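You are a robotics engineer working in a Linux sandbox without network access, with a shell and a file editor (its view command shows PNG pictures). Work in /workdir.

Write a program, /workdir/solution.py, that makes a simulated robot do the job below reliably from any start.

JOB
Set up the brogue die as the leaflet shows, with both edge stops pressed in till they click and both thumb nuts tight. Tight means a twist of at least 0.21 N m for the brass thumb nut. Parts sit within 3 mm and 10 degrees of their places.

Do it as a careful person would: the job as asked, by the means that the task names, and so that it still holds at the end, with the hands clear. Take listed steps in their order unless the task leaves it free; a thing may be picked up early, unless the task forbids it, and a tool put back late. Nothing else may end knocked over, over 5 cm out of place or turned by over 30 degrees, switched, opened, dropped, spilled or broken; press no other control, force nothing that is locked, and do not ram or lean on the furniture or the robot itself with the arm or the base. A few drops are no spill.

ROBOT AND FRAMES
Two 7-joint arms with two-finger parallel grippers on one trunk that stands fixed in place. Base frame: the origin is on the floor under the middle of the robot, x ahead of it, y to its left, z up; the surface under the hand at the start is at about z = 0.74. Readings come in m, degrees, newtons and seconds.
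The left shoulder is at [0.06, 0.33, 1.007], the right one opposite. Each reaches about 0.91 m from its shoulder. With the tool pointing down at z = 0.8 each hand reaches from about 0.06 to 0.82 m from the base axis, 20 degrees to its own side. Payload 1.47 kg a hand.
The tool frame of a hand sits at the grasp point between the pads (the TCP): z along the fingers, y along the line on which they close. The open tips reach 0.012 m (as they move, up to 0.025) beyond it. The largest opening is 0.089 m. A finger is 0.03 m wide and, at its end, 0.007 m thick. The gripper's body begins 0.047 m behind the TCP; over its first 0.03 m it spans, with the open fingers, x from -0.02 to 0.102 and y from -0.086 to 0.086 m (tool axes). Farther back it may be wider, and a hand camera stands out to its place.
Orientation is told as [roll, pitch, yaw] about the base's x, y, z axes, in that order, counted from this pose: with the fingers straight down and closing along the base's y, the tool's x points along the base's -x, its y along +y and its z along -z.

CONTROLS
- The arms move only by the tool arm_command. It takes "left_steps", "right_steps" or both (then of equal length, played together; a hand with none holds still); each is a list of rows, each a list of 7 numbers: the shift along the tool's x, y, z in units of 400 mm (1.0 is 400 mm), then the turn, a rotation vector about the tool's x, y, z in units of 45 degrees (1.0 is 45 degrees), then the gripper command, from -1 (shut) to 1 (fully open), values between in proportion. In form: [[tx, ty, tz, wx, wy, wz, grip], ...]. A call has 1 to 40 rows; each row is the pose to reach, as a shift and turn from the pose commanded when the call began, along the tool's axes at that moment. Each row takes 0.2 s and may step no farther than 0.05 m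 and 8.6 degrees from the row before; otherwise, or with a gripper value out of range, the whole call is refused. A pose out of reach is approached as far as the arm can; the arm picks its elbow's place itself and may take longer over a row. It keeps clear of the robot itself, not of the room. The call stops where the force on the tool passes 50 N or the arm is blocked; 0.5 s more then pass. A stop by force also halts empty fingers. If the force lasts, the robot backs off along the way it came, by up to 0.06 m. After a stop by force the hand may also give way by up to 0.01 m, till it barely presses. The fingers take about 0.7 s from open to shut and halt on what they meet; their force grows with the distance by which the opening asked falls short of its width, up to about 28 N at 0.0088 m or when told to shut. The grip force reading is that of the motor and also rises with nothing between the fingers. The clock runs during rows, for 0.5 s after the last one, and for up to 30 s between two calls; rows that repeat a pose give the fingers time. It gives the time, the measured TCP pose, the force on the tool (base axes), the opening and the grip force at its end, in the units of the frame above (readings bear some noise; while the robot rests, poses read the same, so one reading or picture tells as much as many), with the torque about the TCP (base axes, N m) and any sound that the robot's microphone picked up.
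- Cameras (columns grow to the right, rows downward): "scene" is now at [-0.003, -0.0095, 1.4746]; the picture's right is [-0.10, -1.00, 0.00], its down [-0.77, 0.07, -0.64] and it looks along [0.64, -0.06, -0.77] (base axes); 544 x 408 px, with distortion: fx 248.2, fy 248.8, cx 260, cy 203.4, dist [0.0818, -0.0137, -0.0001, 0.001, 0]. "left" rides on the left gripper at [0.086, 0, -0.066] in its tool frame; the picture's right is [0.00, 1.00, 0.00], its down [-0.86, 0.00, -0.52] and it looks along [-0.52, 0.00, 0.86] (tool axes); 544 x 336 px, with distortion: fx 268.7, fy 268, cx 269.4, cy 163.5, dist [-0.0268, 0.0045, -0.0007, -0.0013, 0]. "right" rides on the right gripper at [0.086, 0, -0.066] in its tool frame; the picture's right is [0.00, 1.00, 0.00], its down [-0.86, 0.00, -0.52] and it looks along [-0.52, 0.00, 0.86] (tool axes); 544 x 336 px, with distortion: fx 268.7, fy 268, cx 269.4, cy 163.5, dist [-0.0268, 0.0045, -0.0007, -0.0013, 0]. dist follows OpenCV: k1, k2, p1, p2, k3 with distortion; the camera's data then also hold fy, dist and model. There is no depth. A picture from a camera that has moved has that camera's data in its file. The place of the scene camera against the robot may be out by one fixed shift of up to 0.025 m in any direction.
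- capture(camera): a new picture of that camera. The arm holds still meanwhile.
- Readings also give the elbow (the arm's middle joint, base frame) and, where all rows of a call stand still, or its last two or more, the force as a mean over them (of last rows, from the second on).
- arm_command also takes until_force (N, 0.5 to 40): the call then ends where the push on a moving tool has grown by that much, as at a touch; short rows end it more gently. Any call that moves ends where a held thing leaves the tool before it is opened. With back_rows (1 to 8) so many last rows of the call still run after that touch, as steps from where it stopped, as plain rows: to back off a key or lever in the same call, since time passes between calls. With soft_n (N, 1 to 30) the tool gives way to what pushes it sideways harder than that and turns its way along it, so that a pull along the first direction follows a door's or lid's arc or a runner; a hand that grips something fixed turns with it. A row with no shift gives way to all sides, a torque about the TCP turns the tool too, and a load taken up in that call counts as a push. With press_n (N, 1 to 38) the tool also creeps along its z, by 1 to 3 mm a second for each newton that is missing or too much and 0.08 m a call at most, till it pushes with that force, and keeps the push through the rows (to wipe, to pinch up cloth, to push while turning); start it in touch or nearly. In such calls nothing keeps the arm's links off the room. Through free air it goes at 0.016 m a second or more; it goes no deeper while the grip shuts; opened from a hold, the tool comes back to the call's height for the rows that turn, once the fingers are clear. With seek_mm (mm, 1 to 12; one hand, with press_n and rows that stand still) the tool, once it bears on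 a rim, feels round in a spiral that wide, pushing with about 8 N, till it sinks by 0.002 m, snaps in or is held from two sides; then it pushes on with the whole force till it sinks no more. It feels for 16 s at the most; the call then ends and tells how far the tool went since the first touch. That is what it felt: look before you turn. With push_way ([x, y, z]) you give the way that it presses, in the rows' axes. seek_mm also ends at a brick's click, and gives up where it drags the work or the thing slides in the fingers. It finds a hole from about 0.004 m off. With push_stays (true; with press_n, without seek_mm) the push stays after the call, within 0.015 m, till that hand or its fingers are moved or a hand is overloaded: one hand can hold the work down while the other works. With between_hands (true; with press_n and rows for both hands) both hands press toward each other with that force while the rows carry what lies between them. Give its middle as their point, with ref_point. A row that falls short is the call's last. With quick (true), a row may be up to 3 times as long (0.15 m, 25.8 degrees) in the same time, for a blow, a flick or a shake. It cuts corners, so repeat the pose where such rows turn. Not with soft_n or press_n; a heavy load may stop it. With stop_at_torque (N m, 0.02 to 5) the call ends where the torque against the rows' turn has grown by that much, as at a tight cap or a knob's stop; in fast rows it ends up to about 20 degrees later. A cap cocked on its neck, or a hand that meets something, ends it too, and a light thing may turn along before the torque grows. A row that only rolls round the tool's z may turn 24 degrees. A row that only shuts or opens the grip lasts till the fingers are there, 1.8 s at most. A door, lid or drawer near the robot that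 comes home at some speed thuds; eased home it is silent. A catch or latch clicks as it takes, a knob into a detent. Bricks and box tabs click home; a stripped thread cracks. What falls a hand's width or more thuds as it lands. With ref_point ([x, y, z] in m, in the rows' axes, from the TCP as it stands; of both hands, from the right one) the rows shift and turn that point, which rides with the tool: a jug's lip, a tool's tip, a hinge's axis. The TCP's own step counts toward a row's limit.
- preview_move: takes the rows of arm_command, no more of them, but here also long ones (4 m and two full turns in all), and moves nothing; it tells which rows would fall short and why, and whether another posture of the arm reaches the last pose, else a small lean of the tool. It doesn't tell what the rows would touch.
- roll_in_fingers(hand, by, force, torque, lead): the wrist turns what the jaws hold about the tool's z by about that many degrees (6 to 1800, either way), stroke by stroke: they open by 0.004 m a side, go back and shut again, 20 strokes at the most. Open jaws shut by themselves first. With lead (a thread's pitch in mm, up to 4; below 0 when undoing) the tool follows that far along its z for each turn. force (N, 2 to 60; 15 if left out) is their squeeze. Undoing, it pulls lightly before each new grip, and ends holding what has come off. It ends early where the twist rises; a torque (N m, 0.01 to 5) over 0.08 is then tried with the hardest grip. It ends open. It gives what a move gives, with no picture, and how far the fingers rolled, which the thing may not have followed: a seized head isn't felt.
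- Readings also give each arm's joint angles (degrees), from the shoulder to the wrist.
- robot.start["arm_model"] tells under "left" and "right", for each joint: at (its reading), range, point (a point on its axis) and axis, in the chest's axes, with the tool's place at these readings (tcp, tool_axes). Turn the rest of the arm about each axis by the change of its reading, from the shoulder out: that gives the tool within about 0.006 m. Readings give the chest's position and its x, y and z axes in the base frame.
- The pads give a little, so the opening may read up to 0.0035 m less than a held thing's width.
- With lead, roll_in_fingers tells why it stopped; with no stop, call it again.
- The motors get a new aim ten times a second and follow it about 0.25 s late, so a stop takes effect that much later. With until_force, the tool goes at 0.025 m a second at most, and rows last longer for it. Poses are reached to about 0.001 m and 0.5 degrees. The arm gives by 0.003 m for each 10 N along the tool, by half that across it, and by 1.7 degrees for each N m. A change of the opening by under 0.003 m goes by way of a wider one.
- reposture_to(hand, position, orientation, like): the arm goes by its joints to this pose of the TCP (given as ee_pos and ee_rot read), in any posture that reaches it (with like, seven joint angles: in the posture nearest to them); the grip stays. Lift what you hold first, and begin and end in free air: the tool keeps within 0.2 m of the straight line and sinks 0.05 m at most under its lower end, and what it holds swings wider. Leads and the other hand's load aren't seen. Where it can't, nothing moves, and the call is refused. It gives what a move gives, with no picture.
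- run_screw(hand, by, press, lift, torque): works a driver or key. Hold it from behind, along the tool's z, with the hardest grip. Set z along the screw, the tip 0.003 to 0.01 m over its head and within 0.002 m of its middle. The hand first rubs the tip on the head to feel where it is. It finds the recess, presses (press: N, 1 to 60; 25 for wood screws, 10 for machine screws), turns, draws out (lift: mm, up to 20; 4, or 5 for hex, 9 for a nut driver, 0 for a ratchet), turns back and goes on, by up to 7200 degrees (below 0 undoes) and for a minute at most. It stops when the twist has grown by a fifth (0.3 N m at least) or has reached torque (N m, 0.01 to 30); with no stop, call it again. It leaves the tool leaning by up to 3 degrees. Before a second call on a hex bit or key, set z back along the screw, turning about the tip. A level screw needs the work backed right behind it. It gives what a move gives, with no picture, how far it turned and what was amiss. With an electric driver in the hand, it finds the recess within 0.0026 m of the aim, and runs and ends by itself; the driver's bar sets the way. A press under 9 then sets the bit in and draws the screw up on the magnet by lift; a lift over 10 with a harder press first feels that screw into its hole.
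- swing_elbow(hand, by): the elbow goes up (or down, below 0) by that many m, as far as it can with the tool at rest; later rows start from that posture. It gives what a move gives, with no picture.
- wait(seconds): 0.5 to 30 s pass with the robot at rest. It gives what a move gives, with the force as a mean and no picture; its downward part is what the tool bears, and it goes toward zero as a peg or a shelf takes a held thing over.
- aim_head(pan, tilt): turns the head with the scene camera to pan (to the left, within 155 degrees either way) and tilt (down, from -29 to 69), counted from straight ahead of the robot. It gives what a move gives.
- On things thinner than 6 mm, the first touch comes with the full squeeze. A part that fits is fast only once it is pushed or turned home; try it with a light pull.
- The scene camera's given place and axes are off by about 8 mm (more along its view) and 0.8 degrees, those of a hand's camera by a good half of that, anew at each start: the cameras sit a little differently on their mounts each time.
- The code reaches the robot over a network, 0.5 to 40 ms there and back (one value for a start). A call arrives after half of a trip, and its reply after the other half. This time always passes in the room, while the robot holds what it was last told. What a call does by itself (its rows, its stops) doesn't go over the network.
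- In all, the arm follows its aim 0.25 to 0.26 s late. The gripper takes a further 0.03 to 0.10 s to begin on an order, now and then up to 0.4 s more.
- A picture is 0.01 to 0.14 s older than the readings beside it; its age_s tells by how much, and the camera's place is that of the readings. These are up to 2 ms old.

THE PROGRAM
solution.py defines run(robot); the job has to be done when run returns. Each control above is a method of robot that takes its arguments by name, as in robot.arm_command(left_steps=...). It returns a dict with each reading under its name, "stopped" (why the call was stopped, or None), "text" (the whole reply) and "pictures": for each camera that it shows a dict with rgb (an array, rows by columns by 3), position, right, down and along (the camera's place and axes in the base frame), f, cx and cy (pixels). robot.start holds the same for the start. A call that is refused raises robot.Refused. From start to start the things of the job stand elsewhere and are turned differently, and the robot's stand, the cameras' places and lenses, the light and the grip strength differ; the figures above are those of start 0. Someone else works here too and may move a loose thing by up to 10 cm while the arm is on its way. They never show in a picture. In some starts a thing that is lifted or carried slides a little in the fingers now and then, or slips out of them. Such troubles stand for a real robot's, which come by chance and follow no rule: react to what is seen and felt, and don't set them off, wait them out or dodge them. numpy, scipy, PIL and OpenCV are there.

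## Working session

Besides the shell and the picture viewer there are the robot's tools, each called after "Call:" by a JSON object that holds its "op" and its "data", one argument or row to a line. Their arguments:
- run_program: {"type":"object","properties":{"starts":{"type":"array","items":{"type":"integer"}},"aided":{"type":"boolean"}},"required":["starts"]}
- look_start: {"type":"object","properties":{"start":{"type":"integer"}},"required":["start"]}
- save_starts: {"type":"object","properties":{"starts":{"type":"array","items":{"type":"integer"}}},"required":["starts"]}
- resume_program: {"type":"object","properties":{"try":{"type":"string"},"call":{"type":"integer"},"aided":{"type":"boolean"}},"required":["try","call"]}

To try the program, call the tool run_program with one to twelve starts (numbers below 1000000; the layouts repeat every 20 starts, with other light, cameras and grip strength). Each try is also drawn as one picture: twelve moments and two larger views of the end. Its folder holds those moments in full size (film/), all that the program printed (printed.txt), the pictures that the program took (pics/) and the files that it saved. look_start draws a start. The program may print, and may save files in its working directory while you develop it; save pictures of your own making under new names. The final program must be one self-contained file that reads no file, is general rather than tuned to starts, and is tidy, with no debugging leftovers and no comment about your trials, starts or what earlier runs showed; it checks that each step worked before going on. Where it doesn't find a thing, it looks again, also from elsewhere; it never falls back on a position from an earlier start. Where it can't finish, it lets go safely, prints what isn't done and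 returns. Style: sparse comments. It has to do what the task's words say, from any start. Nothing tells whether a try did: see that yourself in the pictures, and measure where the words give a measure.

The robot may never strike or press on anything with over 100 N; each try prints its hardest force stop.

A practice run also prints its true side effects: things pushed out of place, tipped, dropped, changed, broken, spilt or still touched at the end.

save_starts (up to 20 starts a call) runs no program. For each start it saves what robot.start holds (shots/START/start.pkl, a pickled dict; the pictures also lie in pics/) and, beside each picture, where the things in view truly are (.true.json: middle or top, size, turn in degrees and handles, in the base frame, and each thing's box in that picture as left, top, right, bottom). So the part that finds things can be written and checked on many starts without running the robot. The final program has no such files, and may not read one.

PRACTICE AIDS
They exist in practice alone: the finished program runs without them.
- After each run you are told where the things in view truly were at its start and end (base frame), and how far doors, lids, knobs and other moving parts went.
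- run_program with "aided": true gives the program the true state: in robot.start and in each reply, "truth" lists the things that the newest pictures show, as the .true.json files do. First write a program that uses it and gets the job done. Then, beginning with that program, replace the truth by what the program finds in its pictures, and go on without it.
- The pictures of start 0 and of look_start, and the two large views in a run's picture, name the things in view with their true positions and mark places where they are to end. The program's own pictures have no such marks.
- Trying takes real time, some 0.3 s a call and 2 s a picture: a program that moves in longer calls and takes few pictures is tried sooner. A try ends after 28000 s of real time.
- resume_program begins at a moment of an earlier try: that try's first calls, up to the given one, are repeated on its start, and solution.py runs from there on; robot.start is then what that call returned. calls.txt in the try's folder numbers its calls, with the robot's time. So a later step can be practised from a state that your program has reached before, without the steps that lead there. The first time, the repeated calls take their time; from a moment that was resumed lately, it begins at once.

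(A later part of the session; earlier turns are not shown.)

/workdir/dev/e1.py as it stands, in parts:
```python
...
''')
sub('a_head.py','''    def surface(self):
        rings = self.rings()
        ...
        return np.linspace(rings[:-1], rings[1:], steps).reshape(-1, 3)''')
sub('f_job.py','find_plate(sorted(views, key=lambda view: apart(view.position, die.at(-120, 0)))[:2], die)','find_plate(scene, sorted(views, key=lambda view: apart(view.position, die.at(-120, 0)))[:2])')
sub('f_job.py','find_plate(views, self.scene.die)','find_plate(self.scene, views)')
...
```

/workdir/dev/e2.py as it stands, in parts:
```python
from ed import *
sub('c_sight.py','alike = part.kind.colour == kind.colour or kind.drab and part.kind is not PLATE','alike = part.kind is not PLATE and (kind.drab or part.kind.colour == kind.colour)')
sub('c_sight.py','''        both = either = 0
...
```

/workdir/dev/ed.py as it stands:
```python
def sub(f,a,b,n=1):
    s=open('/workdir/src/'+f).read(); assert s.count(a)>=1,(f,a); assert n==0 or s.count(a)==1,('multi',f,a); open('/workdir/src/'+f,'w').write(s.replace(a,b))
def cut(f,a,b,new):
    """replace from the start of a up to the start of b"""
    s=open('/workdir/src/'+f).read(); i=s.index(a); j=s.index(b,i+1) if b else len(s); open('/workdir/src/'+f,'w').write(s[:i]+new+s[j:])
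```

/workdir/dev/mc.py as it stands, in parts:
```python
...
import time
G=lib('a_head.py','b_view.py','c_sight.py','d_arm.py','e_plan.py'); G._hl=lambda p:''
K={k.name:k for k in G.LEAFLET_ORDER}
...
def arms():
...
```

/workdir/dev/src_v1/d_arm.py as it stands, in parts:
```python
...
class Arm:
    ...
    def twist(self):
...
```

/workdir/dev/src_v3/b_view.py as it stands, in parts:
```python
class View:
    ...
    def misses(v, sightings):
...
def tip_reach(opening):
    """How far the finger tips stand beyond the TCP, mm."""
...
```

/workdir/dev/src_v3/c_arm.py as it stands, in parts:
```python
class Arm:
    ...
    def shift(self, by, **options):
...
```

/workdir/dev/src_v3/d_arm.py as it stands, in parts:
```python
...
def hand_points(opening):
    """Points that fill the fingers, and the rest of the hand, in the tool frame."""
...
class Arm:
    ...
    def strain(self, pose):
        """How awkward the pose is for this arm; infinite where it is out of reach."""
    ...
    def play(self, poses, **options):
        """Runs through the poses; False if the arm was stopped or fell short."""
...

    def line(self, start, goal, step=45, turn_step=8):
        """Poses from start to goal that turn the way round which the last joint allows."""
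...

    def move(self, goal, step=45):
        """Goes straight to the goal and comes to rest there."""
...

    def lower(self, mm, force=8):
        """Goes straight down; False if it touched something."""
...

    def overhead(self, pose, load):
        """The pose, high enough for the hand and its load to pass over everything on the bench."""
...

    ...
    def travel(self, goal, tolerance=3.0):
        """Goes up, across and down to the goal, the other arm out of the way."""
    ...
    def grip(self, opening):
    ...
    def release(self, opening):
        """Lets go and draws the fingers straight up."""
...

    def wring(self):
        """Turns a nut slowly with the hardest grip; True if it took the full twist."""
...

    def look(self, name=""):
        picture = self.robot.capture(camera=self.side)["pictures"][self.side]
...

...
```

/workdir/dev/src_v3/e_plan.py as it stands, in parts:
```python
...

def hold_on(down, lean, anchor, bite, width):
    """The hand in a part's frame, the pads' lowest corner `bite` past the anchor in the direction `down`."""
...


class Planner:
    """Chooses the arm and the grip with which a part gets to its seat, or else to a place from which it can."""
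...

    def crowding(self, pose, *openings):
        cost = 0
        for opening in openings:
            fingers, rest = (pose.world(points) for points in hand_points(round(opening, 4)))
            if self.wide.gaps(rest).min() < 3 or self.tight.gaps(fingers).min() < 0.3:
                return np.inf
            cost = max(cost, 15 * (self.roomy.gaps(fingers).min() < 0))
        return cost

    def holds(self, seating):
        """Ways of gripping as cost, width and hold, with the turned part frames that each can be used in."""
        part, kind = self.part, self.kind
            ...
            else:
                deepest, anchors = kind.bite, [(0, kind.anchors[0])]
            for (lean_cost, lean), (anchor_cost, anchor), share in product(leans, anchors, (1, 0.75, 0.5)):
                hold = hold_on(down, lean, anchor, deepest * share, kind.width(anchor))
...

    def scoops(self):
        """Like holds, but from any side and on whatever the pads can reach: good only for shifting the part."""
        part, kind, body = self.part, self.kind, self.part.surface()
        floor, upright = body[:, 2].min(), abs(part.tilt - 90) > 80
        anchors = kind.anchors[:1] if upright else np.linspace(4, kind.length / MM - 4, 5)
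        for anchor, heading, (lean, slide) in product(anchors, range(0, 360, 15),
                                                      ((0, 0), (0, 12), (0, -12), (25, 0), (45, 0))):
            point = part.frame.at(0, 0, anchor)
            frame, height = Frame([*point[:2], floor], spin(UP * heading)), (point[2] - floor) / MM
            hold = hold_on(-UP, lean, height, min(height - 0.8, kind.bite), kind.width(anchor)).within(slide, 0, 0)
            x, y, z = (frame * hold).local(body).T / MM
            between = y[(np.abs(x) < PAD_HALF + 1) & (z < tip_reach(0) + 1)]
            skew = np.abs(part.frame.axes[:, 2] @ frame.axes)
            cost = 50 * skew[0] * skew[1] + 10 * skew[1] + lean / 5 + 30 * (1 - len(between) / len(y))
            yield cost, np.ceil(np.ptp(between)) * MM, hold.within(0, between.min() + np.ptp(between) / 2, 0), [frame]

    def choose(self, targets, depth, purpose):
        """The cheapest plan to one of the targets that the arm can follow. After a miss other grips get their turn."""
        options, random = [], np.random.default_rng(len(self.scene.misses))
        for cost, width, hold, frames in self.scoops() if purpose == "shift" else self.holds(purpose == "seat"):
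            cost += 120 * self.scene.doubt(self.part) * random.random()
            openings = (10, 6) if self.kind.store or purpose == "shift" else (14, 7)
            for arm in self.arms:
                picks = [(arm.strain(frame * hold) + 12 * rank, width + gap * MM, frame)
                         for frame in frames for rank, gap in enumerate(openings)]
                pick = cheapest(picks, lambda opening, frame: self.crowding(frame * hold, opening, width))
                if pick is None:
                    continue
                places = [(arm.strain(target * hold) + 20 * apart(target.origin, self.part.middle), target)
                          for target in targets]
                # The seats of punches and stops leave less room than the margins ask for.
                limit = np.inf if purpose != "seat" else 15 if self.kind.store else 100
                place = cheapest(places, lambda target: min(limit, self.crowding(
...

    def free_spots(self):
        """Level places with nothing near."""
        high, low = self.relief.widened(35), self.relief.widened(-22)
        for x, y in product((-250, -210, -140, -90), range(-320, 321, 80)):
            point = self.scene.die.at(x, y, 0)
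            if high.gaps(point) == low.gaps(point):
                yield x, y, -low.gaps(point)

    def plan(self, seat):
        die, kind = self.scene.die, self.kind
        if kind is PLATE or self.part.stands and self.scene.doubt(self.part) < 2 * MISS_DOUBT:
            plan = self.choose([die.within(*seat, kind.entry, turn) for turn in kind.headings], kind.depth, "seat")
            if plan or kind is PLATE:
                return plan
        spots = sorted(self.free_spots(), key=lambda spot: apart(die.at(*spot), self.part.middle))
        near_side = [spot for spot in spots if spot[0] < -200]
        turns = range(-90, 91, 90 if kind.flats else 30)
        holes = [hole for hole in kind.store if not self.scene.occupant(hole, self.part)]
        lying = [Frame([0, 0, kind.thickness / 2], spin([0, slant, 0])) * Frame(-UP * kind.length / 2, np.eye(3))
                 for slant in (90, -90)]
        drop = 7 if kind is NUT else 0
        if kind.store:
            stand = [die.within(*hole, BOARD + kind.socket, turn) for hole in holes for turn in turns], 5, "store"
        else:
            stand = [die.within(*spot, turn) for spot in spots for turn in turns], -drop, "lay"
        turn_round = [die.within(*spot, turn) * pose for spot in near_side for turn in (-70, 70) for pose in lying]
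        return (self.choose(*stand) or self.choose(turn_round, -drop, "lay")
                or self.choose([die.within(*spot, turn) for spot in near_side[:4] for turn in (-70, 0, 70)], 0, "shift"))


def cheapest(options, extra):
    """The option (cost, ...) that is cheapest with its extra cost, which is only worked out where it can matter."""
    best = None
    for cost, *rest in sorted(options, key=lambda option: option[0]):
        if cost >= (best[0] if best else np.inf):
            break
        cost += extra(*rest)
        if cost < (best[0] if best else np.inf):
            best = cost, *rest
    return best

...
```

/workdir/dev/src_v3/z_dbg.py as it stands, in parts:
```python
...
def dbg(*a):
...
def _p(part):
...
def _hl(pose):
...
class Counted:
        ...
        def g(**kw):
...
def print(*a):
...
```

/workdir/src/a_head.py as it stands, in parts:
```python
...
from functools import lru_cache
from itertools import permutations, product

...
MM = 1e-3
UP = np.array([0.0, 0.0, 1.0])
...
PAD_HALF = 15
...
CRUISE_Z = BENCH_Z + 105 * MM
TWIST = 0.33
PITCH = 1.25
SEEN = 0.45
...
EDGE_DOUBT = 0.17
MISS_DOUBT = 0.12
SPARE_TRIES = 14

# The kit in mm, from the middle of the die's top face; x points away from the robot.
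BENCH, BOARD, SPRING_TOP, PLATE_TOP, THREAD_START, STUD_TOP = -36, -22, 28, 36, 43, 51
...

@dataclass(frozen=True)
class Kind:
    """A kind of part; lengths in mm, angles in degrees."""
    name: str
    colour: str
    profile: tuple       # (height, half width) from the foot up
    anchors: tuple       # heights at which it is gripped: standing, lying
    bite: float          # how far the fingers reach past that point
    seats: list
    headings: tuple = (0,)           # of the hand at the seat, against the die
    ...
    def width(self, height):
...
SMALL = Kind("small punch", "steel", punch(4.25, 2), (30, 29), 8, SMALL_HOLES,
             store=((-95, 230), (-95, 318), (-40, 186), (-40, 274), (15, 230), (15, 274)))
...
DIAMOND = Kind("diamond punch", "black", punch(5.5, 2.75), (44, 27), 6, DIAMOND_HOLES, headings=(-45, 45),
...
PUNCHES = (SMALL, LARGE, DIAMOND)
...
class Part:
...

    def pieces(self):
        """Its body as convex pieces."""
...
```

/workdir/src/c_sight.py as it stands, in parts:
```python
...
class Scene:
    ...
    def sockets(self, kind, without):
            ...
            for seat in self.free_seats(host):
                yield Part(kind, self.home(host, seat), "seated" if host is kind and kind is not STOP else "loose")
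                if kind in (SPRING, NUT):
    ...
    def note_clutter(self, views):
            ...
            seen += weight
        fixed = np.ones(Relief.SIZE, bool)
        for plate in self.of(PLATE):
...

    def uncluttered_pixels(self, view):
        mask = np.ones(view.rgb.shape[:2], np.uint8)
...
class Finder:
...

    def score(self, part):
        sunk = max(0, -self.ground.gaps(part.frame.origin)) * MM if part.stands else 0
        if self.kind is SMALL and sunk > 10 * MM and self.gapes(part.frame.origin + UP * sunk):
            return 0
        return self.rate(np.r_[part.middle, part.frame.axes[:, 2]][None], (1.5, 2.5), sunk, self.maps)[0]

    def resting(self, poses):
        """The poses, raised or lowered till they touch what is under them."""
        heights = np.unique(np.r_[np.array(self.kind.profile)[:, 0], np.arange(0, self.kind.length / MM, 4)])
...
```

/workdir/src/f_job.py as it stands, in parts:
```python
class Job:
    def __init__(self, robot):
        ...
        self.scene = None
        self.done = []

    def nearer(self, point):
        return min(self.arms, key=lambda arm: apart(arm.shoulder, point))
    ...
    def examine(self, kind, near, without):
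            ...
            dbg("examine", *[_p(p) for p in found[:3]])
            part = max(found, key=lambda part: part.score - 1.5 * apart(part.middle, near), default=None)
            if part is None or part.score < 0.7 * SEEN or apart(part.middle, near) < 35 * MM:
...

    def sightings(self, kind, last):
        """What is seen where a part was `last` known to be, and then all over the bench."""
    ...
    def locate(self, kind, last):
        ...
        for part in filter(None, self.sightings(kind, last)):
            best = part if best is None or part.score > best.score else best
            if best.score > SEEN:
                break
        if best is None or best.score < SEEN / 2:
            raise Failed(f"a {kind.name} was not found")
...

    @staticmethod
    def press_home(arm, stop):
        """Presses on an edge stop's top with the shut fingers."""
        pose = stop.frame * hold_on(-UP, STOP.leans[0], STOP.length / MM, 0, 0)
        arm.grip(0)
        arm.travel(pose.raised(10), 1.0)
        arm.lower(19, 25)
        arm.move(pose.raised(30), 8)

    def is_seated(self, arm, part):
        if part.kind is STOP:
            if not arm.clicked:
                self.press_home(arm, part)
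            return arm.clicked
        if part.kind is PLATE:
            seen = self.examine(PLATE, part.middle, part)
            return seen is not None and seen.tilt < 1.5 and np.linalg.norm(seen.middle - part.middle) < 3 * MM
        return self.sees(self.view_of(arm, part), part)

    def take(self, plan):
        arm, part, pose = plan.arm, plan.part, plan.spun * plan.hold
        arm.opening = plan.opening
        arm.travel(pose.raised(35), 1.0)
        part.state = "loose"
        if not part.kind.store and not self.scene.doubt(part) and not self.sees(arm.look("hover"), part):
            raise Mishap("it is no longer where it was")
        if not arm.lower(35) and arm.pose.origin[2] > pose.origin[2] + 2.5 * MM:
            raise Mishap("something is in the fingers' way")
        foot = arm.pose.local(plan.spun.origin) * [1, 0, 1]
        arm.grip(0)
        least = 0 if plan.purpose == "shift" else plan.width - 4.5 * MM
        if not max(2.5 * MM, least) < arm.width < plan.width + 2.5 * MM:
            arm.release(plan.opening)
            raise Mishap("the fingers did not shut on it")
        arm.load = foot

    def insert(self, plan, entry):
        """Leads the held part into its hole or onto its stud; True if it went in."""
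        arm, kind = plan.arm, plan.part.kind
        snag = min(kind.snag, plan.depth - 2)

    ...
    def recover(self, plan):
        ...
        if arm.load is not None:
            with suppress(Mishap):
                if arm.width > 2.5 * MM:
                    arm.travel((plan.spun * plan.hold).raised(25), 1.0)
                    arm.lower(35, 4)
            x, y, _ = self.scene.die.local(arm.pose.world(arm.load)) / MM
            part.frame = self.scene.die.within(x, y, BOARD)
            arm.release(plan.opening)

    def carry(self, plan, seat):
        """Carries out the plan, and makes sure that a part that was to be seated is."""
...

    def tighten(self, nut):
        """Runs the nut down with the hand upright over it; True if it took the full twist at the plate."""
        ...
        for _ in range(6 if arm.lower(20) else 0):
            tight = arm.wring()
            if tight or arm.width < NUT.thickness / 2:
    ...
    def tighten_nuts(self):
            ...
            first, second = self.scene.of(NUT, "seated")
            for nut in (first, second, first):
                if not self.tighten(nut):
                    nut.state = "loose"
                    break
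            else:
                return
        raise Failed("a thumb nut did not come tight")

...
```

```bash
cd /workdir/dev; cat > e3.py <<'EOF'
from ed import *
cut('c_sight.py','    def score(self, part):','    def resting(','''    def score(self, part):
        sunk = max(0, -self.ground.gaps(part.frame.origin)) * MM if part.stands else 0
        score = self.rate(np.r_[part.middle, part.frame.axes[:, 2]][None], (1.5, 2.5), sunk, self.maps)[0]
        if self.kind is SMALL and sunk > 10 * MM and self.gapes(part.frame.origin + UP * sunk):
            return 0
        return score - HOLE_DOUBT * (self.kind is DIAMOND and sunk > 10 * MM)

''')
sub('a_head.py','MISS_DOUBT = 0.12\n','HOLE_DOUBT = 0.32\nMISS_DOUBT = 0.12\n')
sub('a_head.py','TWIST = 0.33\n','TWIST, LEAST_TWIST = 0.33, 0.25\n')
sub('a_head.py','''    def pieces(self):''','''    def covers(self, point, margin):
        """Whether the point is under or beside it."""
        return np.all(np.abs(self.frame.local(point)[..., :2]) < self.frame.local(self.surface()).max(0)[:2] + margin, -1)

    def pieces(self):''')
cut('c_sight.py','        fixed = np.ones(Relief.SIZE','    def uncluttered','''        fixed = np.all([seen > 0.5] + [~plate.covers(points, 9 * MM) for plate in self.of(PLATE)], 0)
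        self.clutter = points[fixed & (alike > 0.45 * seen)]

''')
# ---- arm
cut('d_arm.py','    def lower(self','    def overhead','''    def push(self, shift, force=8):
        """Goes slowly by that many mm; False if it met something."""
        return self.play(self.line(self.aim, self.aim.moved(shift), 4), until_force=force)

    def lower(self, mm, force=8):
        return self.push(-UP * mm, force)

''')
cut('d_arm.py','    def wring(self','    def look(','''    def wring(self, twist):
        """Turns a nut slowly with the hardest grip; True if it took that twist."""
        self.grip(0)
        self.turn(14, 0.4, stop_at_torque=twist)
        return "torque grew" in self.stopped

''')
sub('d_arm.py','''    def line(self, start, goal, step=45, turn_step=8):''','''    def line(self, start, goal, step=45, turn_step=8):''')
open('/workdir/src/d_arm.py','a').write('')
# ---- plan
cut('e_plan.py','    def scoops(self):','    def choose(','''    def scoops(self):
        """Like holds, but from any side and on whatever the pads can reach: good only for shifting the part."""
        part, kind, body = self.part, self.kind, self.part.surface()
        floor, upright = body[:, 2].min(), abs(part.tilt - 90) > 80
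        anchors = kind.anchors[:1] if upright else np.linspace(4, kind.length / MM - 4, 5)
        for anchor, heading, (lean, slide) in product(anchors, range(0, 360, 15),
                                                      ((0, 0), (0, 12), (0, -12), (25, 0), (45, 0))):
            point = part.frame.at(0, 0, anchor)
            frame, height = Frame([*point[:2], floor], spin(UP * heading)), (point[2] - floor) / MM
            hold = hold_on(-UP, lean, height, min(height - 0.8, kind.bite), kind.width(anchor)).within(slide, 0, 0)
            x, y, z = (frame * hold).local(body).T / MM
            between = y[(np.abs(x) < PAD_HALF + 1) & (z < tip_reach(0) + 1)]
            skew = np.abs(part.frame.axes[:, 2] @ frame.axes)
            cost = 50 * skew[0] * skew[1] + 10 * skew[1] + lean / 5 + 30 * (1 - len(between) / len(y))
            yield cost, np.ceil(np.ptp(between)) * MM, hold.within(0, between.min() + np.ptp(between) / 2, 0), [frame]

    def edge_holds(self):
        """Like holds, on the upper edge of the plate where that leans steeply. The frames are at its lower edge."""
        side = np.sign(self.part.frame.axes[2, 1])
        edge = self.part.frame.within(0, -28 * side, 4) * Frame([0, 0, 0], spin([-90 * side, 0, 0]))
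        for lean, bite in product((0, 15, 30), (22, 16, 11)):
            hold = hold_on(-UP, lean, 56, bite, PLATE.length)
            yield lean / 10 + 22 - bite, PLATE.length, hold, [edge, edge.within(0, 0, 0, 180)]

''')
sub('e_plan.py','''                deepest, anchors = kind.bite, [(0, kind.anchors[0])]
''','''                deepest, anchors = kind.bite, [(0, kind.anchors[0])] + [(10, 10)] * (kind is PLATE)
''')
sub('e_plan.py','''    def choose(self, targets, depth, purpose):''','''    def choose(self, holds, targets, depth, purpose):''')
sub('e_plan.py','''in self.scoops() if purpose == "shift" else self.holds(purpose == "seat"):''','in holds:')
sub('e_plan.py','''                places = [(arm.strain(target * hold) + 20 * apart(target.origin, self.part.middle), target)
                          for target in targets]
''','''                places = [(arm.strain(target * hold) + self.detour(target.origin), target) for target in targets]
''')
sub('e_plan.py','''    def holds(self, seating):''','''    def detour(self, point):
        """Cost of the way to a place, and of its being near the bench's edge."""
        return 20 * apart(point, self.part.middle) + 10 * ramp(self.scene.die.local(point)[1] / MM, 230, 320)

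    def holds(self, seating=False):''')
cut('e_plan.py','    def free_spots(self):','def cheapest','''    def free_spots(self):
        """Level places with nothing near, the nearest first."""
        die, high, low = self.scene.die, self.relief.widened(35), self.relief.widened(-22)
        span = range(-120, 121, 30) if self.kind is PLATE else [0]
        spots = []
        for x, y in product((-250, -210, -140, -90), range(-320, 291 - span[-1], 80)):
            points = [die.at(x, y + along) for along in span]
            gaps = np.r_[high.gaps(points), low.gaps(points)]
            if np.ptp(gaps) < 0.1:
                spots.append((x, y, -gaps[0]))
        return sorted(spots, key=lambda spot: apart(die.at(*spot), self.part.middle))

    def to_seat(self, seat):
        kind = self.kind
        targets = [self.scene.die.within(*seat, kind.entry, turn) for turn in kind.headings]
        return self.choose(self.holds(seating=True), targets, kind.depth, "seat") if self.part.stands else None

    def plate_aside(self):
        """A plan that lays the plate on the bench, or sets it on its edge there so that it tips onto its face."""
        places = [self.scene.die.within(*spot, turn) for spot in self.free_spots() for turn in (-90, 90)]
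        tipping = [place * Frame([0, 0, 0], spin([roll, 0, 0])) for place in places for roll in (-35, 35)]
        return (self.part.tilt < 45 and self.choose(self.holds(), places, -2, "lay")
                or self.choose(self.edge_holds(), tipping, -2, "shift"))

    def to_stage(self):
        """A plan that stands the part up, or else lays it where that can be done."""
        die, kind, spots = self.scene.die, self.kind, self.free_spots()
        near_side = [spot for spot in spots if spot[0] < -200]
        turns = range(-90, 91, 90 if kind.flats else 30)
        holes = [hole for hole in kind.store if not self.scene.occupant(hole, self.part)]
        lying = [Frame([0, 0, kind.thickness / 2], spin([0, slant, 0])) * Frame(-UP * kind.length / 2, np.eye(3))
                 for slant in (90, -90)]
        drop = 7 if kind is NUT else 0
        if kind.store:
            stand = [die.within(*hole, BOARD + kind.socket, turn) for hole in holes for turn in turns], 5, "store"
        else:
            stand = [die.within(*spot, turn) for spot in spots for turn in turns], -drop, "lay"
        turned = [die.within(*spot, turn) * pose for spot in near_side for turn in (-70, 70) for pose in lying]
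        shifted = [die.within(*spot, turn) for spot in near_side[:4] for turn in (-70, 0, 70)]
        return (self.choose(self.holds(), *stand) or self.choose(self.holds(), turned, -drop, "lay")
                or self.choose(self.scoops(), shifted, 0, "shift"))

    def pushes(self):
        """Level shifts, in mm, that take the part into the open without running it into anything."""
        die, body = self.scene.die, self.part.surface()
        slack, clear = self.relief.widened(-3), self.relief.widened(16)
        for way in spokes(24) @ die.axes.T:
            for distance in range(10, 141, 10):
                moved = body + way * distance * MM
                if slack.gaps(moved).min() < -3 or np.any(np.abs(die.local(moved[0])[:2] / MM + [70, 10]) > (200, 320)):
                    break
                if distance > 20 and clear.gaps(moved).min() > -3:
                    yield way, distance + 5
                    break

    def shove(self):
        """A plan that pushes the part into the open with the shut fingers."""
        body, fingers, options = self.part.surface(), hand_points(0)[0], []
        floor, top = body[:, 2].min(), body[:, 2].max()
        for (way, distance), turn, lean, roll in product(self.pushes(), range(0, 360, 90), (0, 40), (0, -15, 15)):
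            track = Frame([*self.part.middle[:2], floor + 2.5 * MM], spin(UP * bearing(way)))
            axes = tool(turn, lean) @ spin([roll, 0, 0])
            tips, part = fingers @ axes.T, track.local(body)
            lowest = tips[tips[:, 2].argmin()]
            tips = tips[tips[:, 2] - lowest[2] < min(top - floor, 12 * MM) - 3 * MM]
            for offset in (0, -4, 4, -8, 8, -12, 12):
                aside = offset * MM - tips[:, 1].mean()
                met = part[np.abs(part[:, 1] - offset * MM) < np.ptp(tips[:, 1]) / 2 - 1.5 * MM]
                if len(met) > len(part) / 8:
                    start = track * Frame([met[:, 0].min() - tips[:, 0].max() - 4 * MM, aside, -lowest[2]], axes)
                    cost = distance / 5 + abs(offset) + abs(roll) / 5 + 10 * (1 - len(met) / len(part))
                    options += [(cost + arm.strain(start) + 20 * arm.parked, arm, start, way * distance)
                                for arm in self.arms]
        best = cheapest(options, lambda arm, start, shift: max(
            self.crowding(start.moved(shift * share), 0) for share in np.linspace(0, 1, 9)))
        return best and Shove(*best[1:], self.part)

    def plan(self, seat):
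        """The next move for the part. Where the fingers keep missing it, other ways come first."""
        stage = self.plate_aside if self.kind is PLATE else self.to_stage
        ways = [lambda: self.to_seat(seat), stage] + [self.shove] * (self.kind is not PLATE)
        skip = round(self.scene.doubt(self.part) / MISS_DOUBT) // 2 % len(ways)
        return next(filter(None, (way() for way in ways[skip:] + ways[:skip])), None)


''')
sub('e_plan.py','''def hold_on(''','''@dataclass
class Shove:
    arm: Arm
    start: Frame
    shift: np.ndarray
    part: Part


def hold_on(''')
# ---- job
sub('f_job.py','''        self.done = []
''','''        self.done = []
        self.plate_moved = False
''')
cut('f_job.py','            part = max(found, key','    def sightings','''            found.sort(key=lambda part: 1.5 * apart(part.middle, near) - part.score)
            part = next((part for part in found if part.state != "seated"
                         or part.score > SEEN / 2 and self.is_seated(self.nearer(part.middle), part)), None)
            if part is None or part.state == "seated" or part.score < 0.7 * SEEN or apart(part.middle, near) < 35 * MM:
                break
            near = part.middle
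        return part

''')
sub('f_job.py','''            best = part if best is None or part.score > best.score else best
            if best.score > SEEN:
                break
''','''            best = part if best is None or part.state == "seated" or part.score > best.score else best
            if best.state == "seated" or best.score > SEEN:
                break
''')
cut('f_job.py','    @staticmethod\n    def press_home','    def insert(','''    @staticmethod
    def press_home(arm, stop):
        """Presses on an edge stop's top with the shut fingers; True if it clicks or is all the way in."""
        pose = stop.frame * hold_on(-UP, STOP.leans[0], STOP.length / MM, 0, 0)
        arm.grip(0)
        arm.travel(pose.raised(12), 1.0)
        arm.clicked = False
        arm.lower(22, 25)
        home = arm.clicked or abs(arm.pose.origin[2] - pose.origin[2]) < 2 * MM
        dbg("press", arm.clicked, (arm.pose.origin[2] - pose.origin[2]) / MM)
        arm.move(pose.raised(30), 8)
        return home

    def is_seated(self, arm, part):
        if part.kind is STOP:
            return self.press_home(arm, part)
        if part.kind is PLATE:
            seen = self.examine(PLATE, part.middle, part)
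            return seen is not None and seen.tilt < 1.5 and np.linalg.norm(seen.middle - part.middle) < 3 * MM
        return self.sees(self.view_of(arm, part), part)

    def take(self, plan):
        arm, part, pose = plan.arm, plan.part, plan.spun * plan.hold
        way = 35 * unit(pose.axes[:, 1] * pose.axes[2, 1] - UP)
        arm.opening = plan.opening
        arm.travel(pose.moved(-way), 1.0)
        part.state = "loose"
        if not part.kind.store and not self.scene.doubt(part) and not self.sees(arm.look("hover"), part):
            raise Mishap("it is no longer where it was")
        if not arm.push(way) and arm.pose.origin[2] > pose.origin[2] + 2.5 * MM:
            arm.move(pose.moved(-way), 8)
            raise Mishap("something is in the fingers' way")
        foot = arm.pose.local(plan.spun.origin) * [1, 0, 1]
        arm.grip(0)
        least = 0 if plan.purpose == "shift" else plan.width - 4.5 * MM
        if not max(2.5 * MM, least) < arm.width < plan.width + 2.5 * MM:
            arm.release(plan.opening)
            raise Mishap("the fingers did not shut on it")
        arm.load = foot
        if not arm.push(6 * UP, 12):
            arm.release(plan.opening)
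            raise Mishap("it is stuck")

''')
cut('f_job.py','    def carry(self','    def tighten(','''    def carry(self, plan, seat=None):
        """Carries out the plan, and makes sure that a part that was to be seated is."""
        arm, part = plan.arm, plan.part
        try:
            self.take(plan)
            self.put(plan)
        except Mishap as mishap:
            print(f"{part.kind.name}: {mishap}; looking again")
            self.scene.misses.append(Part(part.kind, part.frame))
            self.recover(plan)
            return
        if plan.purpose == "seat":
            part.frame = self.scene.home(part.kind, seat)
            if part.kind is STOP and arm.clicked or self.is_seated(arm, part):
                part.state = "seated"
            else:
                print(f"{part.kind.name}: it is not home; looking again")

    def shove(self, plan):
        arm, part = plan.arm, plan.part
        self.scene.misses.append(Part(part.kind, part.frame))
        arm.grip(0)
        arm.travel(plan.start.raised(35), 1.0)
        if arm.lower(35, 5) or arm.pose.origin[2] < plan.start.origin[2] + 2.5 * MM:
            arm.push(plan.shift, 6)
            part.frame = part.frame.moved((arm.pose.origin - plan.start.origin) * [1, 1, 0] / MM)
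        arm.move(arm.aim.raised(35), 8)

    def uncover(self, kind):
        """Lays the plate aside, as a part may have rolled under it; False if that cannot help."""
        if self.plate_moved or kind in (PLATE, NUT):
            return False
        self.plate_moved = True
        plate = self.locate(PLATE, next(iter(self.scene.of(PLATE)), None))
        plan = Planner(self.scene, self.arms, plate).plate_aside()
        if plan:
            self.carry(plan)
            self.locate(PLATE, plate)
        return bool(plan)

    def advance(self, part):
        """Takes the part a step nearer to its seat."""
        scene = self.scene
        beside_plate = any(plate.covers(part.middle, 25 * MM) for plate in scene.of(PLATE))
        if beside_plate and scene.doubt(part) and self.uncover(part.kind):
            return
        seat = min(scene.free_seats(part.kind), key=lambda seat: apart(scene.die.at(*seat), part.middle) > 5 * MM)
        dbg("PART", _p(part), seat)
        plan = Planner(scene, self.arms, part).plan(seat)
        if isinstance(plan, Shove):
            dbg("shove", plan.arm.side, _hl(plan.start), np.round(scene.die.local(plan.start.origin) / MM), np.round(plan.shift))
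            self.shove(plan)
        elif plan:
            self.carry(plan, seat)
        else:
            raise Failed(f"a {part.kind.name} lies where it cannot be gripped")

    def install(self, kind):
        """Fills all seats of the kind, keeping to one part till that is seated."""
        scene, part = self.scene, None
        for _ in range(len(kind.seats) + SPARE_TRIES):
            if not scene.free_seats(kind):
                return
            if part is None or part.state == "seated":
                part = next(iter(sorted(scene.of(kind, "loose"), key=lambda part: part.middle[1])
                                 + scene.of(kind, "stored")), None)
            try:
                if part is None or part.state == "loose":
                    part = self.locate(kind, part)
                if part.state != "seated":
                    self.advance(part)
            except Mishap as mishap:
                print(f"{kind.name}: {mishap}; looking again")
            except Failed:
                if not self.uncover(kind):
                    raise
        if scene.free_seats(kind):
            raise Failed(f"a {kind.name} could not be put in its place")

''')
sub('f_job.py','tight = arm.wring()','tight = arm.wring(TWIST) or arm.wring(LEAST_TWIST)')
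sub('f_job.py','''            for nut in (first, second, first):
                if not self.tighten(nut):
                    nut.state = "loose"
                    break
            else:
                return
''','''            with suppress(Mishap):
                slack = next((nut for nut in (first, second, first) if not self.tighten(nut)), None)
                if slack is None:
                    return
                slack.state = "loose"
''')
sub('c_sight.py','''"seated" if host is kind and kind is not STOP else "loose")''','''"seated" if host is kind else "loose")''')
EOF
python e3.py; grep -n "def sees" -A 10 ../src/f_job.py | head -3
```

```text
109:    def sees(self, view, part):
110-        if part.kind is PLATE:
111-            top = part.frame.within(0, 0, PLATE.length / MM, 90)
```

```bash
cd /workdir/dev; cat > e4.py <<'EOF'
from ed import *
cut('e_plan.py','    def pushes(self):','    def shove(self)','''    def pushes(self):
        """Level ways and distances (mm) that take the part into the open without running it into anything."""
        die, body = self.scene.die, self.part.surface()
        slack, clear = self.relief.widened(-3), self.relief.widened(16)
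        for way in spokes(24) @ die.axes.T:
            for distance in range(10, 141, 10):
                moved = body + way * distance * MM
                if slack.gaps(moved).min() < -3:
                    break
                x, y, _ = die.local(moved.mean(0)) / MM
                if distance > 20 and -270 < x < 110 and -330 < y < 300 and clear.gaps(moved).min() > -3:
                    yield way, distance + 5
                    break

''')
sub('e_plan.py','''            lowest = tips[tips[:, 2].argmin()]
            tips = tips[tips[:, 2] - lowest[2] < min(top - floor, 12 * MM) - 3 * MM]
''','''            lowest = tips[:, 2].min()
            tips = tips[tips[:, 2] - lowest < min(top - floor, 12 * MM) - 3 * MM]
            effort = distance / 5 + abs(roll) / 5 - 10 * abs(way @ self.part.frame.axes[:, 2])
''')
sub('e_plan.py','aside, -lowest[2]], axes)','aside, -lowest], axes)')
sub('e_plan.py','cost = distance / 5 + abs(offset) + abs(roll) / 5 + 10 * (1 - len(met) / len(part))','cost = effort + abs(offset) + 10 * (1 - len(met) / len(part))')
sub('e_plan.py',''' kind.depth, "seat") if self.part.stands else None''',''' kind.depth, "seat")''')
sub('e_plan.py','''        stage = self.plate_aside if self.kind is PLATE else self.to_stage
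        ways = [lambda: self.to_seat(seat), stage] + [self.shove] * (self.kind is not PLATE)
''','''        ways = [self.plate_aside] if self.kind is PLATE else [self.to_stage, self.shove]
        if self.part.stands:
            ways.insert(0, lambda: self.to_seat(seat))
''')
sub('f_job.py','''        if beside_plate and scene.doubt(part) and''','''        if part.kind in PUNCHES and beside_plate and scene.doubt(part) and''')
EOF
python e4.py; cat > t16.py <<'EOF'
from mc import *
A=arms(); rng=np.random.default_rng(0)
def sh(sc,plan):
    D=sc.die
    if plan is None: return None
    if isinstance(plan,G.Shove): return 'shove',plan.arm.side[0],(D.local(plan.start.origin)*1e3).round().tolist(),(D.axes.T@plan.start.axes[:,2]).round(2).tolist(),round(G.heading_of(plan.start.axes)),(plan.shift@D.axes).round().tolist()
    return plan.purpose,plan.arm.side[0],round(plan.width*1e3),round(plan.opening*1e3),(D.local(plan.target.origin)*1e3).round().tolist(),((plan.spun*plan.hold).axes[:,2]).round(2).tolist()
if __name__=='__main__':
  for kind,x,y,d in ((G.DIAMOND,27,140.3,0),(G.DIAMOND,0,147,180),(G.SMALL,0,139.3,0),(G.SMALL,-10,139.3,180),(G.SMALL,0,155.7,180),(G.LARGE,0,141,180),(G.LARGE,-20,154,0),(G.SMALL,-40.3,50,90),(G.LARGE,-42,0,90),(G.SMALL,-88,30,90)):
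    sc,p,seat=stage('016_start21',kind,1); p.frame=G.Part.along(kind,sc.die.at(x,y,-22)+G.UP*kind.thickness/2,sc.die.axes@G.spin(G.UP*d)[:,0],1).frame; p.state='loose'
    t0=time.time(); pl=G.Planner(sc,A,p); s=pl.shove(); t1=time.time()
    print(kind.name[:3],x,y,d,sh(sc,s),'%.1fs'%(t1-t0),sh(sc,pl.to_stage()))
  sc,p,seat=stage('016_start21',G.PLATE,0)
  print('aside',sh(sc,G.Planner(sc,A,p).plate_aside()),'seat',sh(sc,G.Planner(sc,A,p).plan(seat)))
  for (x,y,z),yaw,roll in (((-21,-13,25.4),90,-59),((-21,-13,25.4),90,59),((-210,0,-32),90,0),((-250,-80,-32),80,0),((-45,10,-3),90,-35),((-45,10,-3),90,35),((-70,0,-18),90,0),((0,30,55),70,15),((-50,0,6),90,88)):
    p.frame=sc.die.within(x,y,z,yaw)*G.Frame([0,0,0],G.spin([roll,0,0]))*G.Frame([0,0,-.004],np.eye(3))
    print(x,y,z,yaw,roll,(p.frame.axes[:,2]).round(2),sh(sc,G.Planner(sc,A,p).plan(seat)))
EOF
python t16.py
```

```text
dia 27 140.3 0 None 3.1s None
dia 0 147 180 None 1.8s None
sma 0 139.3 0 None 2.7s None
sma -10 139.3 180 None 2.7s None
sma 0 155.7 180 None 2.6s None
lar 0 141 180 None 3.3s None
lar -20 154 0 None 1.8s None
sma -40.3 50 90 None 13.4s None
lar -42 0 90 None 12.3s ('shift', 'r', 50, 60, [-210.0, -0.0, -36.0], [0.0, 0.0, -1.0])
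sma -88 30 90 None 16.5s None
aside ('lay', 'r', 56, 70, [-250.0, 0.0, -36.0], [-0.0, -0.24, -0.97]) seat ('seat', 'r', 56, 70, [0.0, 0.0, 51.0], [-0.0, 0.17, -0.98])
-21 -13 25.4 90 -59 [-0.86 -0.    0.52] None
-21 -13 25.4 90 59 [0.86 0.   0.52] ('shift', 'r', 8, 18, [-210.0, -0.0, -36.0], [0.5, 0.26, -0.83])
-210 0 -32 90 0 [0. 0. 1.] ('seat', 'r', 56, 63, [0.0, 0.0, 51.0], [-0.0, 0.34, -0.94])
-250 -80 -32 80 0 [0. 0. 1.] ('seat', 'r', 56, 70, [0.0, 0.0, 51.0], [0.03, 0.17, -0.98])
-45 10 -3 90 -35 [-0.57 -0.    0.82] None
-45 10 -3 90 35 [0.57 0.   0.82] ('shift', 'r', 8, 18, [-210.0, -0.0, -36.0], [0.82, 0.0, -0.57])
-70 0 -18 90 0 [0. 0. 1.] ('shift', 'r', 8, 18, [-210.0, -0.0, -36.0], [0.0, 0.0, -1.0])
0 30 55 70 15 [ 0.24 -0.09  0.97] ('lay', 'r', 56, 70, [-250.0, 80.0, -36.0], [-0.15, 0.33, -0.93])
-50 0 6 90 88 [1.   0.   0.03] ('shift', 'r', 8, 18, [-210.0, -0.0, -36.0], [0.03, 0.0, -1.0])
```

```bash
cd /workdir/dev; cat > t17.py <<'EOF'
from t16 import *
kind,x,y,d=G.DIAMOND,0,147,180
sc,p,seat=stage('016_start21',kind,1); p.frame=G.Part.along(kind,sc.die.at(x,y,-22)+G.UP*kind.thickness/2,sc.die.axes@G.spin(G.UP*d)[:,0],1).frame; p.state='loose'
pl=G.Planner(sc,A,p); print([((w@sc.die.axes).round(2).tolist(),d) for w,d in pl.pushes()])
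oc=G.cheapest
def ch(o,e):
    print(len(o))
    for c,arm,start,shift in sorted(o,key=lambda o:o[0])[:6]:
        f,r=(start.world(q) for q in G.hand_points(0)); g=pl.tight.gaps(f); 
        print(round(c),(sc.die.local(start.origin)*1e3).round(1),round(G.heading_of(start.axes)),start.axes[:,2].round(2),g.min().round(1),(sc.die.local(f[g.argmin()])*1e3).round(1),pl.wide.gaps(r).min().round(1),(sc.die.local(r[pl.wide.gaps(r).argmin()])*1e3).round(1))
G.cheapest=ch; pl.shove()
EOF
python t17.py
```

```text
[([1.0, 0.0, 0.0], 95)]
288
11 [-43.5 147.    4.8] 0 [ 0.  0. -1.] -12.5 [-35.5 134.5 -12.5] 0.8 [-1.00e-01  1.27e+02  5.18e+01]
14 [-43.5 150.9   5.7] 0 [ 0.   -0.26 -0.97] -7.8 [-35.5 134.3  -7.8] 14.8 [-35.5 138.8  14.8]
14 [-43.5 143.1   5.7] 0 [-0.    0.26 -0.97] -14.3 [-35.5 135.5 -14.3] -5.1 [-11.8 111.6  45.9]
15 [-43.5 151.    4.8] 0 [ 0.  0. -1.] 1.5 [-51.5 160.5 -12.5] 10.5 [-43.5 129.   10.5]
15 [-40.8 142.1   9.4] 10 [ 0.62  0.26 -0.74] -11.0 [-34.1 134.5 -11. ] 9.3 [-40.7 119.4   9.3]
15 [-43.5 143.    4.8] 0 [ 0.  0. -1.] -19.5 [-35.2 136.5 -19.5] 0.8 [-1.00e-01  1.23e+02  5.18e+01]
```

```bash
cd /workdir/dev; cat > e5.py <<'EOF'
from ed import *
cut('e_plan.py','    def crowding(','    def detour','''    def crowding(self, pose, *openings):
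        """Cost of the hand's nearness to things; infinite where it would run into them."""
        cost = 0
        for opening in openings:
            fingers, rest = (pose.world(points) for points in hand_points(round(opening, 4)))
            if self.relief.gaps(fingers).min() < 0.3 or self.wide.gaps(rest).min() < 3:
                return np.inf
            cost = max(cost, GRAZING if self.tight.gaps(fingers).min() < 0.3 else 15 * (self.roomy.gaps(fingers).min() < 0))
        return cost

''')
sub('a_head.py','SPARE_TRIES = 14\n','SPARE_TRIES = 14\nGRAZING = 100\n')
sub('e_plan.py','''                if pick is None:
''','''                if pick is None or pick[0] > GRAZING and purpose != "shift":
''')
sub('e_plan.py','15 if self.kind.store else 100','15 if self.kind.store else GRAZING')
sub('e_plan.py','((0, 0), (0, 12), (0, -12), (25, 0), (45, 0))','((0, 0), (0, 11), (0, -11), (0, 13), (0, -13), (25, 0), (45, 0))')
sub('e_plan.py','+ lean / 5 + 30 *','+ lean / 5 + abs(slide) / 3 + 30 *')
cut('e_plan.py','    def shove(self)','    def plan(','''    def shove(self):
        """A plan that pushes the part into the open with the shut fingers."""
        body, fingers, options = self.part.surface(), hand_points(0)[0], []
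        floor, height = body[:, 2].min(), min(np.ptp(body[:, 2]), 12 * MM)
        for (way, distance), turn, (lean, roll), lift in product(
                self.pushes(), range(0, 360, 90), ((0, 0), (0, 8), (0, -8), (0, 18), (0, -18), (40, 0)), (2.5, 4.5)):
            track = Frame([*self.part.middle[:2], floor], spin(UP * bearing(way)))
            axes = tool(turn, lean) @ spin([roll, 0, 0])
            tips, part = fingers @ axes.T, track.local(body)
            z = lift * MM - tips[:, 2].min()
            tips = tips[tips[:, 2] + z < height - MM]
            effort = distance / 5 + abs(roll) / 5 + 2 * lift - 10 * abs(way @ self.part.frame.axes[:, 2])
            for offset in range(-12, 13, 2):
                met = part[np.abs(part[:, 1] - offset * MM) < np.ptp(tips[:, 1]) / 2 - MM]
                if len(met) > len(part) / 8:
                    x, y = met[:, 0].min() - tips[:, 0].max() - 4 * MM, offset * MM - tips[:, 1].mean()
                    start = track * Frame([x, y, z], axes)
                    arm = min(self.arms, key=lambda arm: arm.strain(start))
                    options.append((effort + abs(offset) + 20 * (1 - len(met) / len(part)) + arm.strain(start),
                                    arm, start, way * distance))

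        def crowding(arm, start, shift):
            costs = (self.crowding(start.moved(shift * share), 0) for share in np.linspace(0, 1, 11))
            costs = list(takewhile(np.isfinite, costs))
            return max(costs) if len(costs) == 11 else np.inf

        best = cheapest(options, crowding)
        return best and Shove(*best[1:], self.part)

''')
sub('a_head.py','import permutations, product','import permutations, product, takewhile')
sub('e_plan.py','''                or self.choose(self.edge_holds(), tipping, -2, "shift"))''','''                or not self.part.stands and self.choose(self.edge_holds(), tipping, -2, "shift"))''')
EOF
python e5.py; python t16.py | head -10; cat > t18.py <<'EOF'
from t16 import *
sc,p,seat=stage('016_start21',G.PLATE,0)
for (x,y,z),yaw,roll in (((-21,-13,25.4),90,-59),((-45,10,-3),90,-35)):
    p.frame=sc.die.within(x,y,z,yaw)*G.Frame([0,0,0],G.spin([roll,0,0]))*G.Frame([0,0,-.004],np.eye(3))
    pl=G.Planner(sc,A,p)
    for c,w,h,fr in list(pl.edge_holds())[:3]+list(pl.holds())[9:12]:
        pose=fr[0]*h; f,r=(pose.world(q) for q in G.hand_points(round(w+.006,4))); g=pl.relief.gaps(f); gr=pl.wide.gaps(r)
        print(round(c),w,pose.axes[:,2].round(2),g.min().round(1),(sc.die.local(f[g.argmin()])*1e3).round(1),gr.min().round(1),(sc.die.local(r[gr.argmin()])*1e3).round(1),[round(a.strain(f*h),1) for a in A for f in fr])
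EOF
python t18.py
```

```text
dia 27 140.3 0 None 1.2s None
dia 0 147 180 None 0.8s None
sma 0 139.3 0 None 0.7s None
sma -10 139.3 180 None 0.8s None
sma 0 155.7 180 None 0.7s None
lar 0 141 180 None 0.8s None
lar -20 154 0 None 0.7s None
sma -40.3 50 90 None 3.5s ('shift', 'l', 50, 60, [-210.0, 80.0, -36.0], [0.0, 0.0, -1.0])
lar -42 0 90 None 4.6s ('shift', 'r', 50, 60, [-210.0, -0.0, -36.0], [0.0, 0.0, -1.0])
sma -88 30 90 None 5.1s ('shift', 'r', 50, 60, [-210.0, -0.0, -36.0], [0.0, 0.0, -1.0])
0 0.008 [-0.52 -0.   -0.86] -8.0 [  2.4 -21.   26.5] 6.8 [22.4 -5.  41.3] [inf, inf, inf, inf]
6 0.008 [-0.52 -0.   -0.86] -5.8 [ -3.2 -21.3  28.7] 16.1 [18.6 -5.  50.6] [inf, inf, inf, inf]
11 0.008 [-0.52 -0.   -0.86] -1.5 [ -0.7 -24.7  33. ] 20.4 [21.2 -5.  54.9] [inf, inf, inf, inf]
13 0.056 [ 0.81 -0.34 -0.48] -2.1 [-35.4  -1.8  -2.1] 11.6 [-98.4   8.8 -10.4] [np.float64(16.5), np.float64(10.3), np.float64(6.1), np.float64(11.9)]
33 0.056 [ 0.81 -0.34 -0.48] 15.0 [-51.5  -8.7  -7. ] 12.8 [-100.3    6.1   -9.2] [np.float64(16.8), np.float64(10.1), np.float64(6.2), np.float64(12.1)]
53 0.056 [ 0.81 -0.34 -0.48] 16.1 [-53.4 -11.4  -5.9] 13.9 [-102.2    3.4   -8.1] [np.float64(17.1), np.float64(9.8), np.float64(6.2), np.float64(12.2)]
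0 0.008 [-0.82 -0.   -0.57] -38.1 [-11.9   2.   -3.6] -200.1 [246.5 -15.  133.9] [inf, inf, inf, inf]
6 0.008 [-0.82 -0.   -0.57] -38.6 [-12.6   2.   -4.1] -203.3 [241.8 -15.  130.7] [inf, inf, inf, inf]
11 0.008 [-0.82 -0.   -0.57] -39.7 [-14.2   2.   -5.2] -200.4 [245.9 -15.  133.6] [inf, inf, inf, inf]
13 0.056 [ 0.54 -0.34 -0.77] -4.0 [-74.7  21.2 -26. ] 12.2 [-104.9   24.9   -9.8] [np.float64(14.0), np.float64(8.0), np.float64(5.9), np.float64(12.1)]
33 0.056 [ 0.54 -0.34 -0.77] -2.1 [-76.   18.5 -24.1] 14.0 [-106.2   22.2   -8. ] [np.float64(14.3), np.float64(7.8), np.float64(5.9), np.float64(12.1)]
53 0.056 [ 0.54 -0.34 -0.77] -0.3 [-77.3  15.8 -22.3] 15.9 [-107.5   19.5   -6.1] [np.float64(14.6), np.float64(7.5), np.float64(5.9), np.float64(12.1)]
```

```bash
cd /workdir/dev; cat > e6.py <<'EOF'
from ed import *
sub('e_plan.py','''        return (self.part.tilt < 45 and self.choose(self.holds(), places, -2, "lay")''','''        return (self.choose(self.holds(), places, -2, "lay")''')
EOF
python e6.py; cat > t17.py <<'EOF'
from t16 import *
kind,x,y,d=G.DIAMOND,0,147,180
sc,p,seat=stage('016_start21',kind,1); p.frame=G.Part.along(kind,sc.die.at(x,y,-22)+G.UP*kind.thickness/2,sc.die.axes@G.spin(G.UP*d)[:,0],1).frame; p.state='loose'
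pl=G.Planner(sc,A,p); print([((w@sc.die.axes).round(2).tolist(),d) for w,d in pl.pushes()])
def ch(o,e):
    print(len(o)); L=[]
    for c,arm,start,shift in o:
        F,R=(np.concatenate([start.moved(shift*s).world(q) for s in np.linspace(0,1,11)]) for q in G.hand_points(0)); g=pl.relief.gaps(F); gr=pl.wide.gaps(R)
        L.append((min(g.min(),gr.min()-3),'%.0f'%c,(sc.die.local(start.origin)*1e3).round(1),round(G.heading_of(start.axes)),start.axes[:,2].round(2),g.min().round(1),(sc.die.local(F[g.argmin()])*1e3).round(1),gr.min().round(1),(sc.die.local(R[gr.argmin()])*1e3).round(1)))
    for l in sorted(L,key=lambda l:-l[0])[:8]: print(*l[1:])
G.cheapest=ch; pl.shove()
EOF
python t17.py; python t16.py | tail -9
```

```text
[([1.0, 0.0, 0.0], 95)]
592
42 [-24.6 160.2   8.8] -90 [ 0.   -0.64 -0.77] -0.2 [-24.6 133.1  -0.2] 22.0 [-30.6 170.    8. ]
47 [-22.8 159.4  10.8] -90 [ 0.   -0.64 -0.77] -0.4 [-22.8 134.8  -0.4] 24.0 [-28.8 169.1  10. ]
37 [-35.  158.2   8.8] -90 [ 0.   -0.64 -0.77] -2.4 [-35.  133.7  -2.4] 22.0 [-41. 168.   8.]
39 [-35.  155.4  10.8] -90 [ 0.   -0.64 -0.77] -2.5 [-35.  133.3  -2.5] 24.0 [-41.  165.1  10. ]
41 [-35.  157.4  10.8] -90 [ 0.   -0.64 -0.77] -2.5 [-35.  135.3  -2.5] 24.0 [-41.  167.1  10. ]
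47 [-21.7 162.2   8.8] -90 [ 0.   -0.64 -0.77] -2.9 [-21.7 160.3 -16.9] 22.0 [-27.7 172.    8. ]
33 [-35.  151.    6.8] 90 [ 0.  0. -1.] -3.5 [-35.  162.7 -17.5] 12.5 [-29.  143.   12.5]
35 [-35.  153.    6.8] 90 [ 0.  0. -1.] -3.5 [-35.  161.3 -17.5] 26.5 [-29.  153.   12.5]
-21 -13 25.4 90 -59 [-0.86 -0.    0.52] ('lay', 'r', 56, 70, [-250.0, 0.0, -36.0], [0.83, -0.24, -0.5])
-21 -13 25.4 90 59 [0.86 0.   0.52] ('shift', 'r', 8, 18, [-210.0, -0.0, -36.0], [0.5, 0.26, -0.83])
-210 0 -32 90 0 [0. 0. 1.] ('seat', 'r', 56, 63, [0.0, 0.0, 51.0], [-0.0, 0.34, -0.94])
-250 -80 -32 80 0 [0. 0. 1.] ('seat', 'r', 56, 70, [0.0, 0.0, 51.0], [0.03, 0.17, -0.98])
-45 10 -3 90 -35 [-0.57 -0.    0.82] None
-45 10 -3 90 35 [0.57 0.   0.82] ('shift', 'r', 8, 18, [-210.0, -0.0, -36.0], [0.82, 0.0, -0.57])
-70 0 -18 90 0 [0. 0. 1.] None
0 30 55 70 15 [ 0.24 -0.09  0.97] ('lay', 'r', 56, 70, [-250.0, 80.0, -36.0], [-0.15, 0.33, -0.93])
-50 0 6 90 88 [1.   0.   0.03] ('shift', 'r', 8, 18, [-210.0, -0.0, -36.0], [0.03, 0.0, -1.0])
```

```bash
cd /workdir/runs; for r in 01[0-9]_start*; do [ -f $r/log.txt ] && awk -v r=$r '/^PRINT.*(slipped|let go)/{w=($0~/slipped/)?"S":"d"; f=1} f&&/# PART/{print r,w,$3,$4,$5,$6; f=0}' $r/log.txt; done | grep -v start45 | sed 's/_start/:/' | column -c 200; grep -l "slipped" 01[0-5]*/printed.txt | wc -l; ls -d 01[0-8]_start* | wc -l
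```

```text
0
32bash: column: command not found
```

```bash
cd /workdir/runs; for r in 01[0-9]_start*; do [ -f $r/log.txt ] && awk -v r=$r '/^PRINT.*(slipped|let go)/{w=($0~/slipped/)?"S":"d"; f=1} f&&/# PART/{print r,w,$3,$4,$5; f=0}' $r/log.txt; done | grep -v start45 | sed -E 's/_start/:/; s/\.[0-9]//g' | paste - - - ; grep -il "left the tool" 01*/*.txt | cut -d/ -f1 | sort -u | tr '\n' ' '
```

```text
016:21 S large[15,318,2 tilt0 dir0	016:36 S thumb[101,-128,-14 tilt0 dir0	017:49 S spring[-189,-102,-25 tilt90 dir-29
019:42 d small[-31,95,4 tilt90 dir-176	019:42 d large[-63,259,-8 tilt90 dir24	019:42 d diamond[-54,235,-8 tilt90 dir147
019:42 d edge[2,-221,-10 tilt102 dir-171	019:42 d spring[70,92,-11 tilt90 dir179	019:42 d thumb[-29,-148,-10 tilt38 dir-122
019:47 d small[-60,135,-17 tilt90 dir179	019:47 d large[-11,92,5 tilt90 dir-171	019:47 d diamond[37,-69,5 tilt90 dir-28
019:47 d edge[119,-208,-15 tilt90 dir-146	019:47 d spring[94,-211,-11 tilt90 dir6	019:50 d small[-88,117,2 tilt5 dir159
019:50 d large[118,149,-16 tilt90 dir115	019:50 d diamond[-28,230,-8 tilt90 dir-50	019:50 S edge[45,-228,5 tilt0 dir0
019:50 d edge[2,-168,-15 tilt90 dir172	019:50 d spring[-4,-193,-8 tilt0 dir0	019:50 d thumb[-110,-51,-14 tilt0 dir0
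019:56 d small[-95,318,2 tilt0 dir0	019:56 d large[-19,-7,5 tilt90 dir-162	019:56 S large[-48,134,2 tilt10 dir105
019:56 S large[15,340,-8 tilt90 dir78	019:59 d small[-10,125,24 tilt0 dir0	019:59 d large[-12,20,5 tilt90 dir1
019:59 d diamond[4,148,-13 tilt105 dir-24		
011_start2 011_start5 016_start21 016_start36 017_start49 019_start45 019_start50 019_start56 
```

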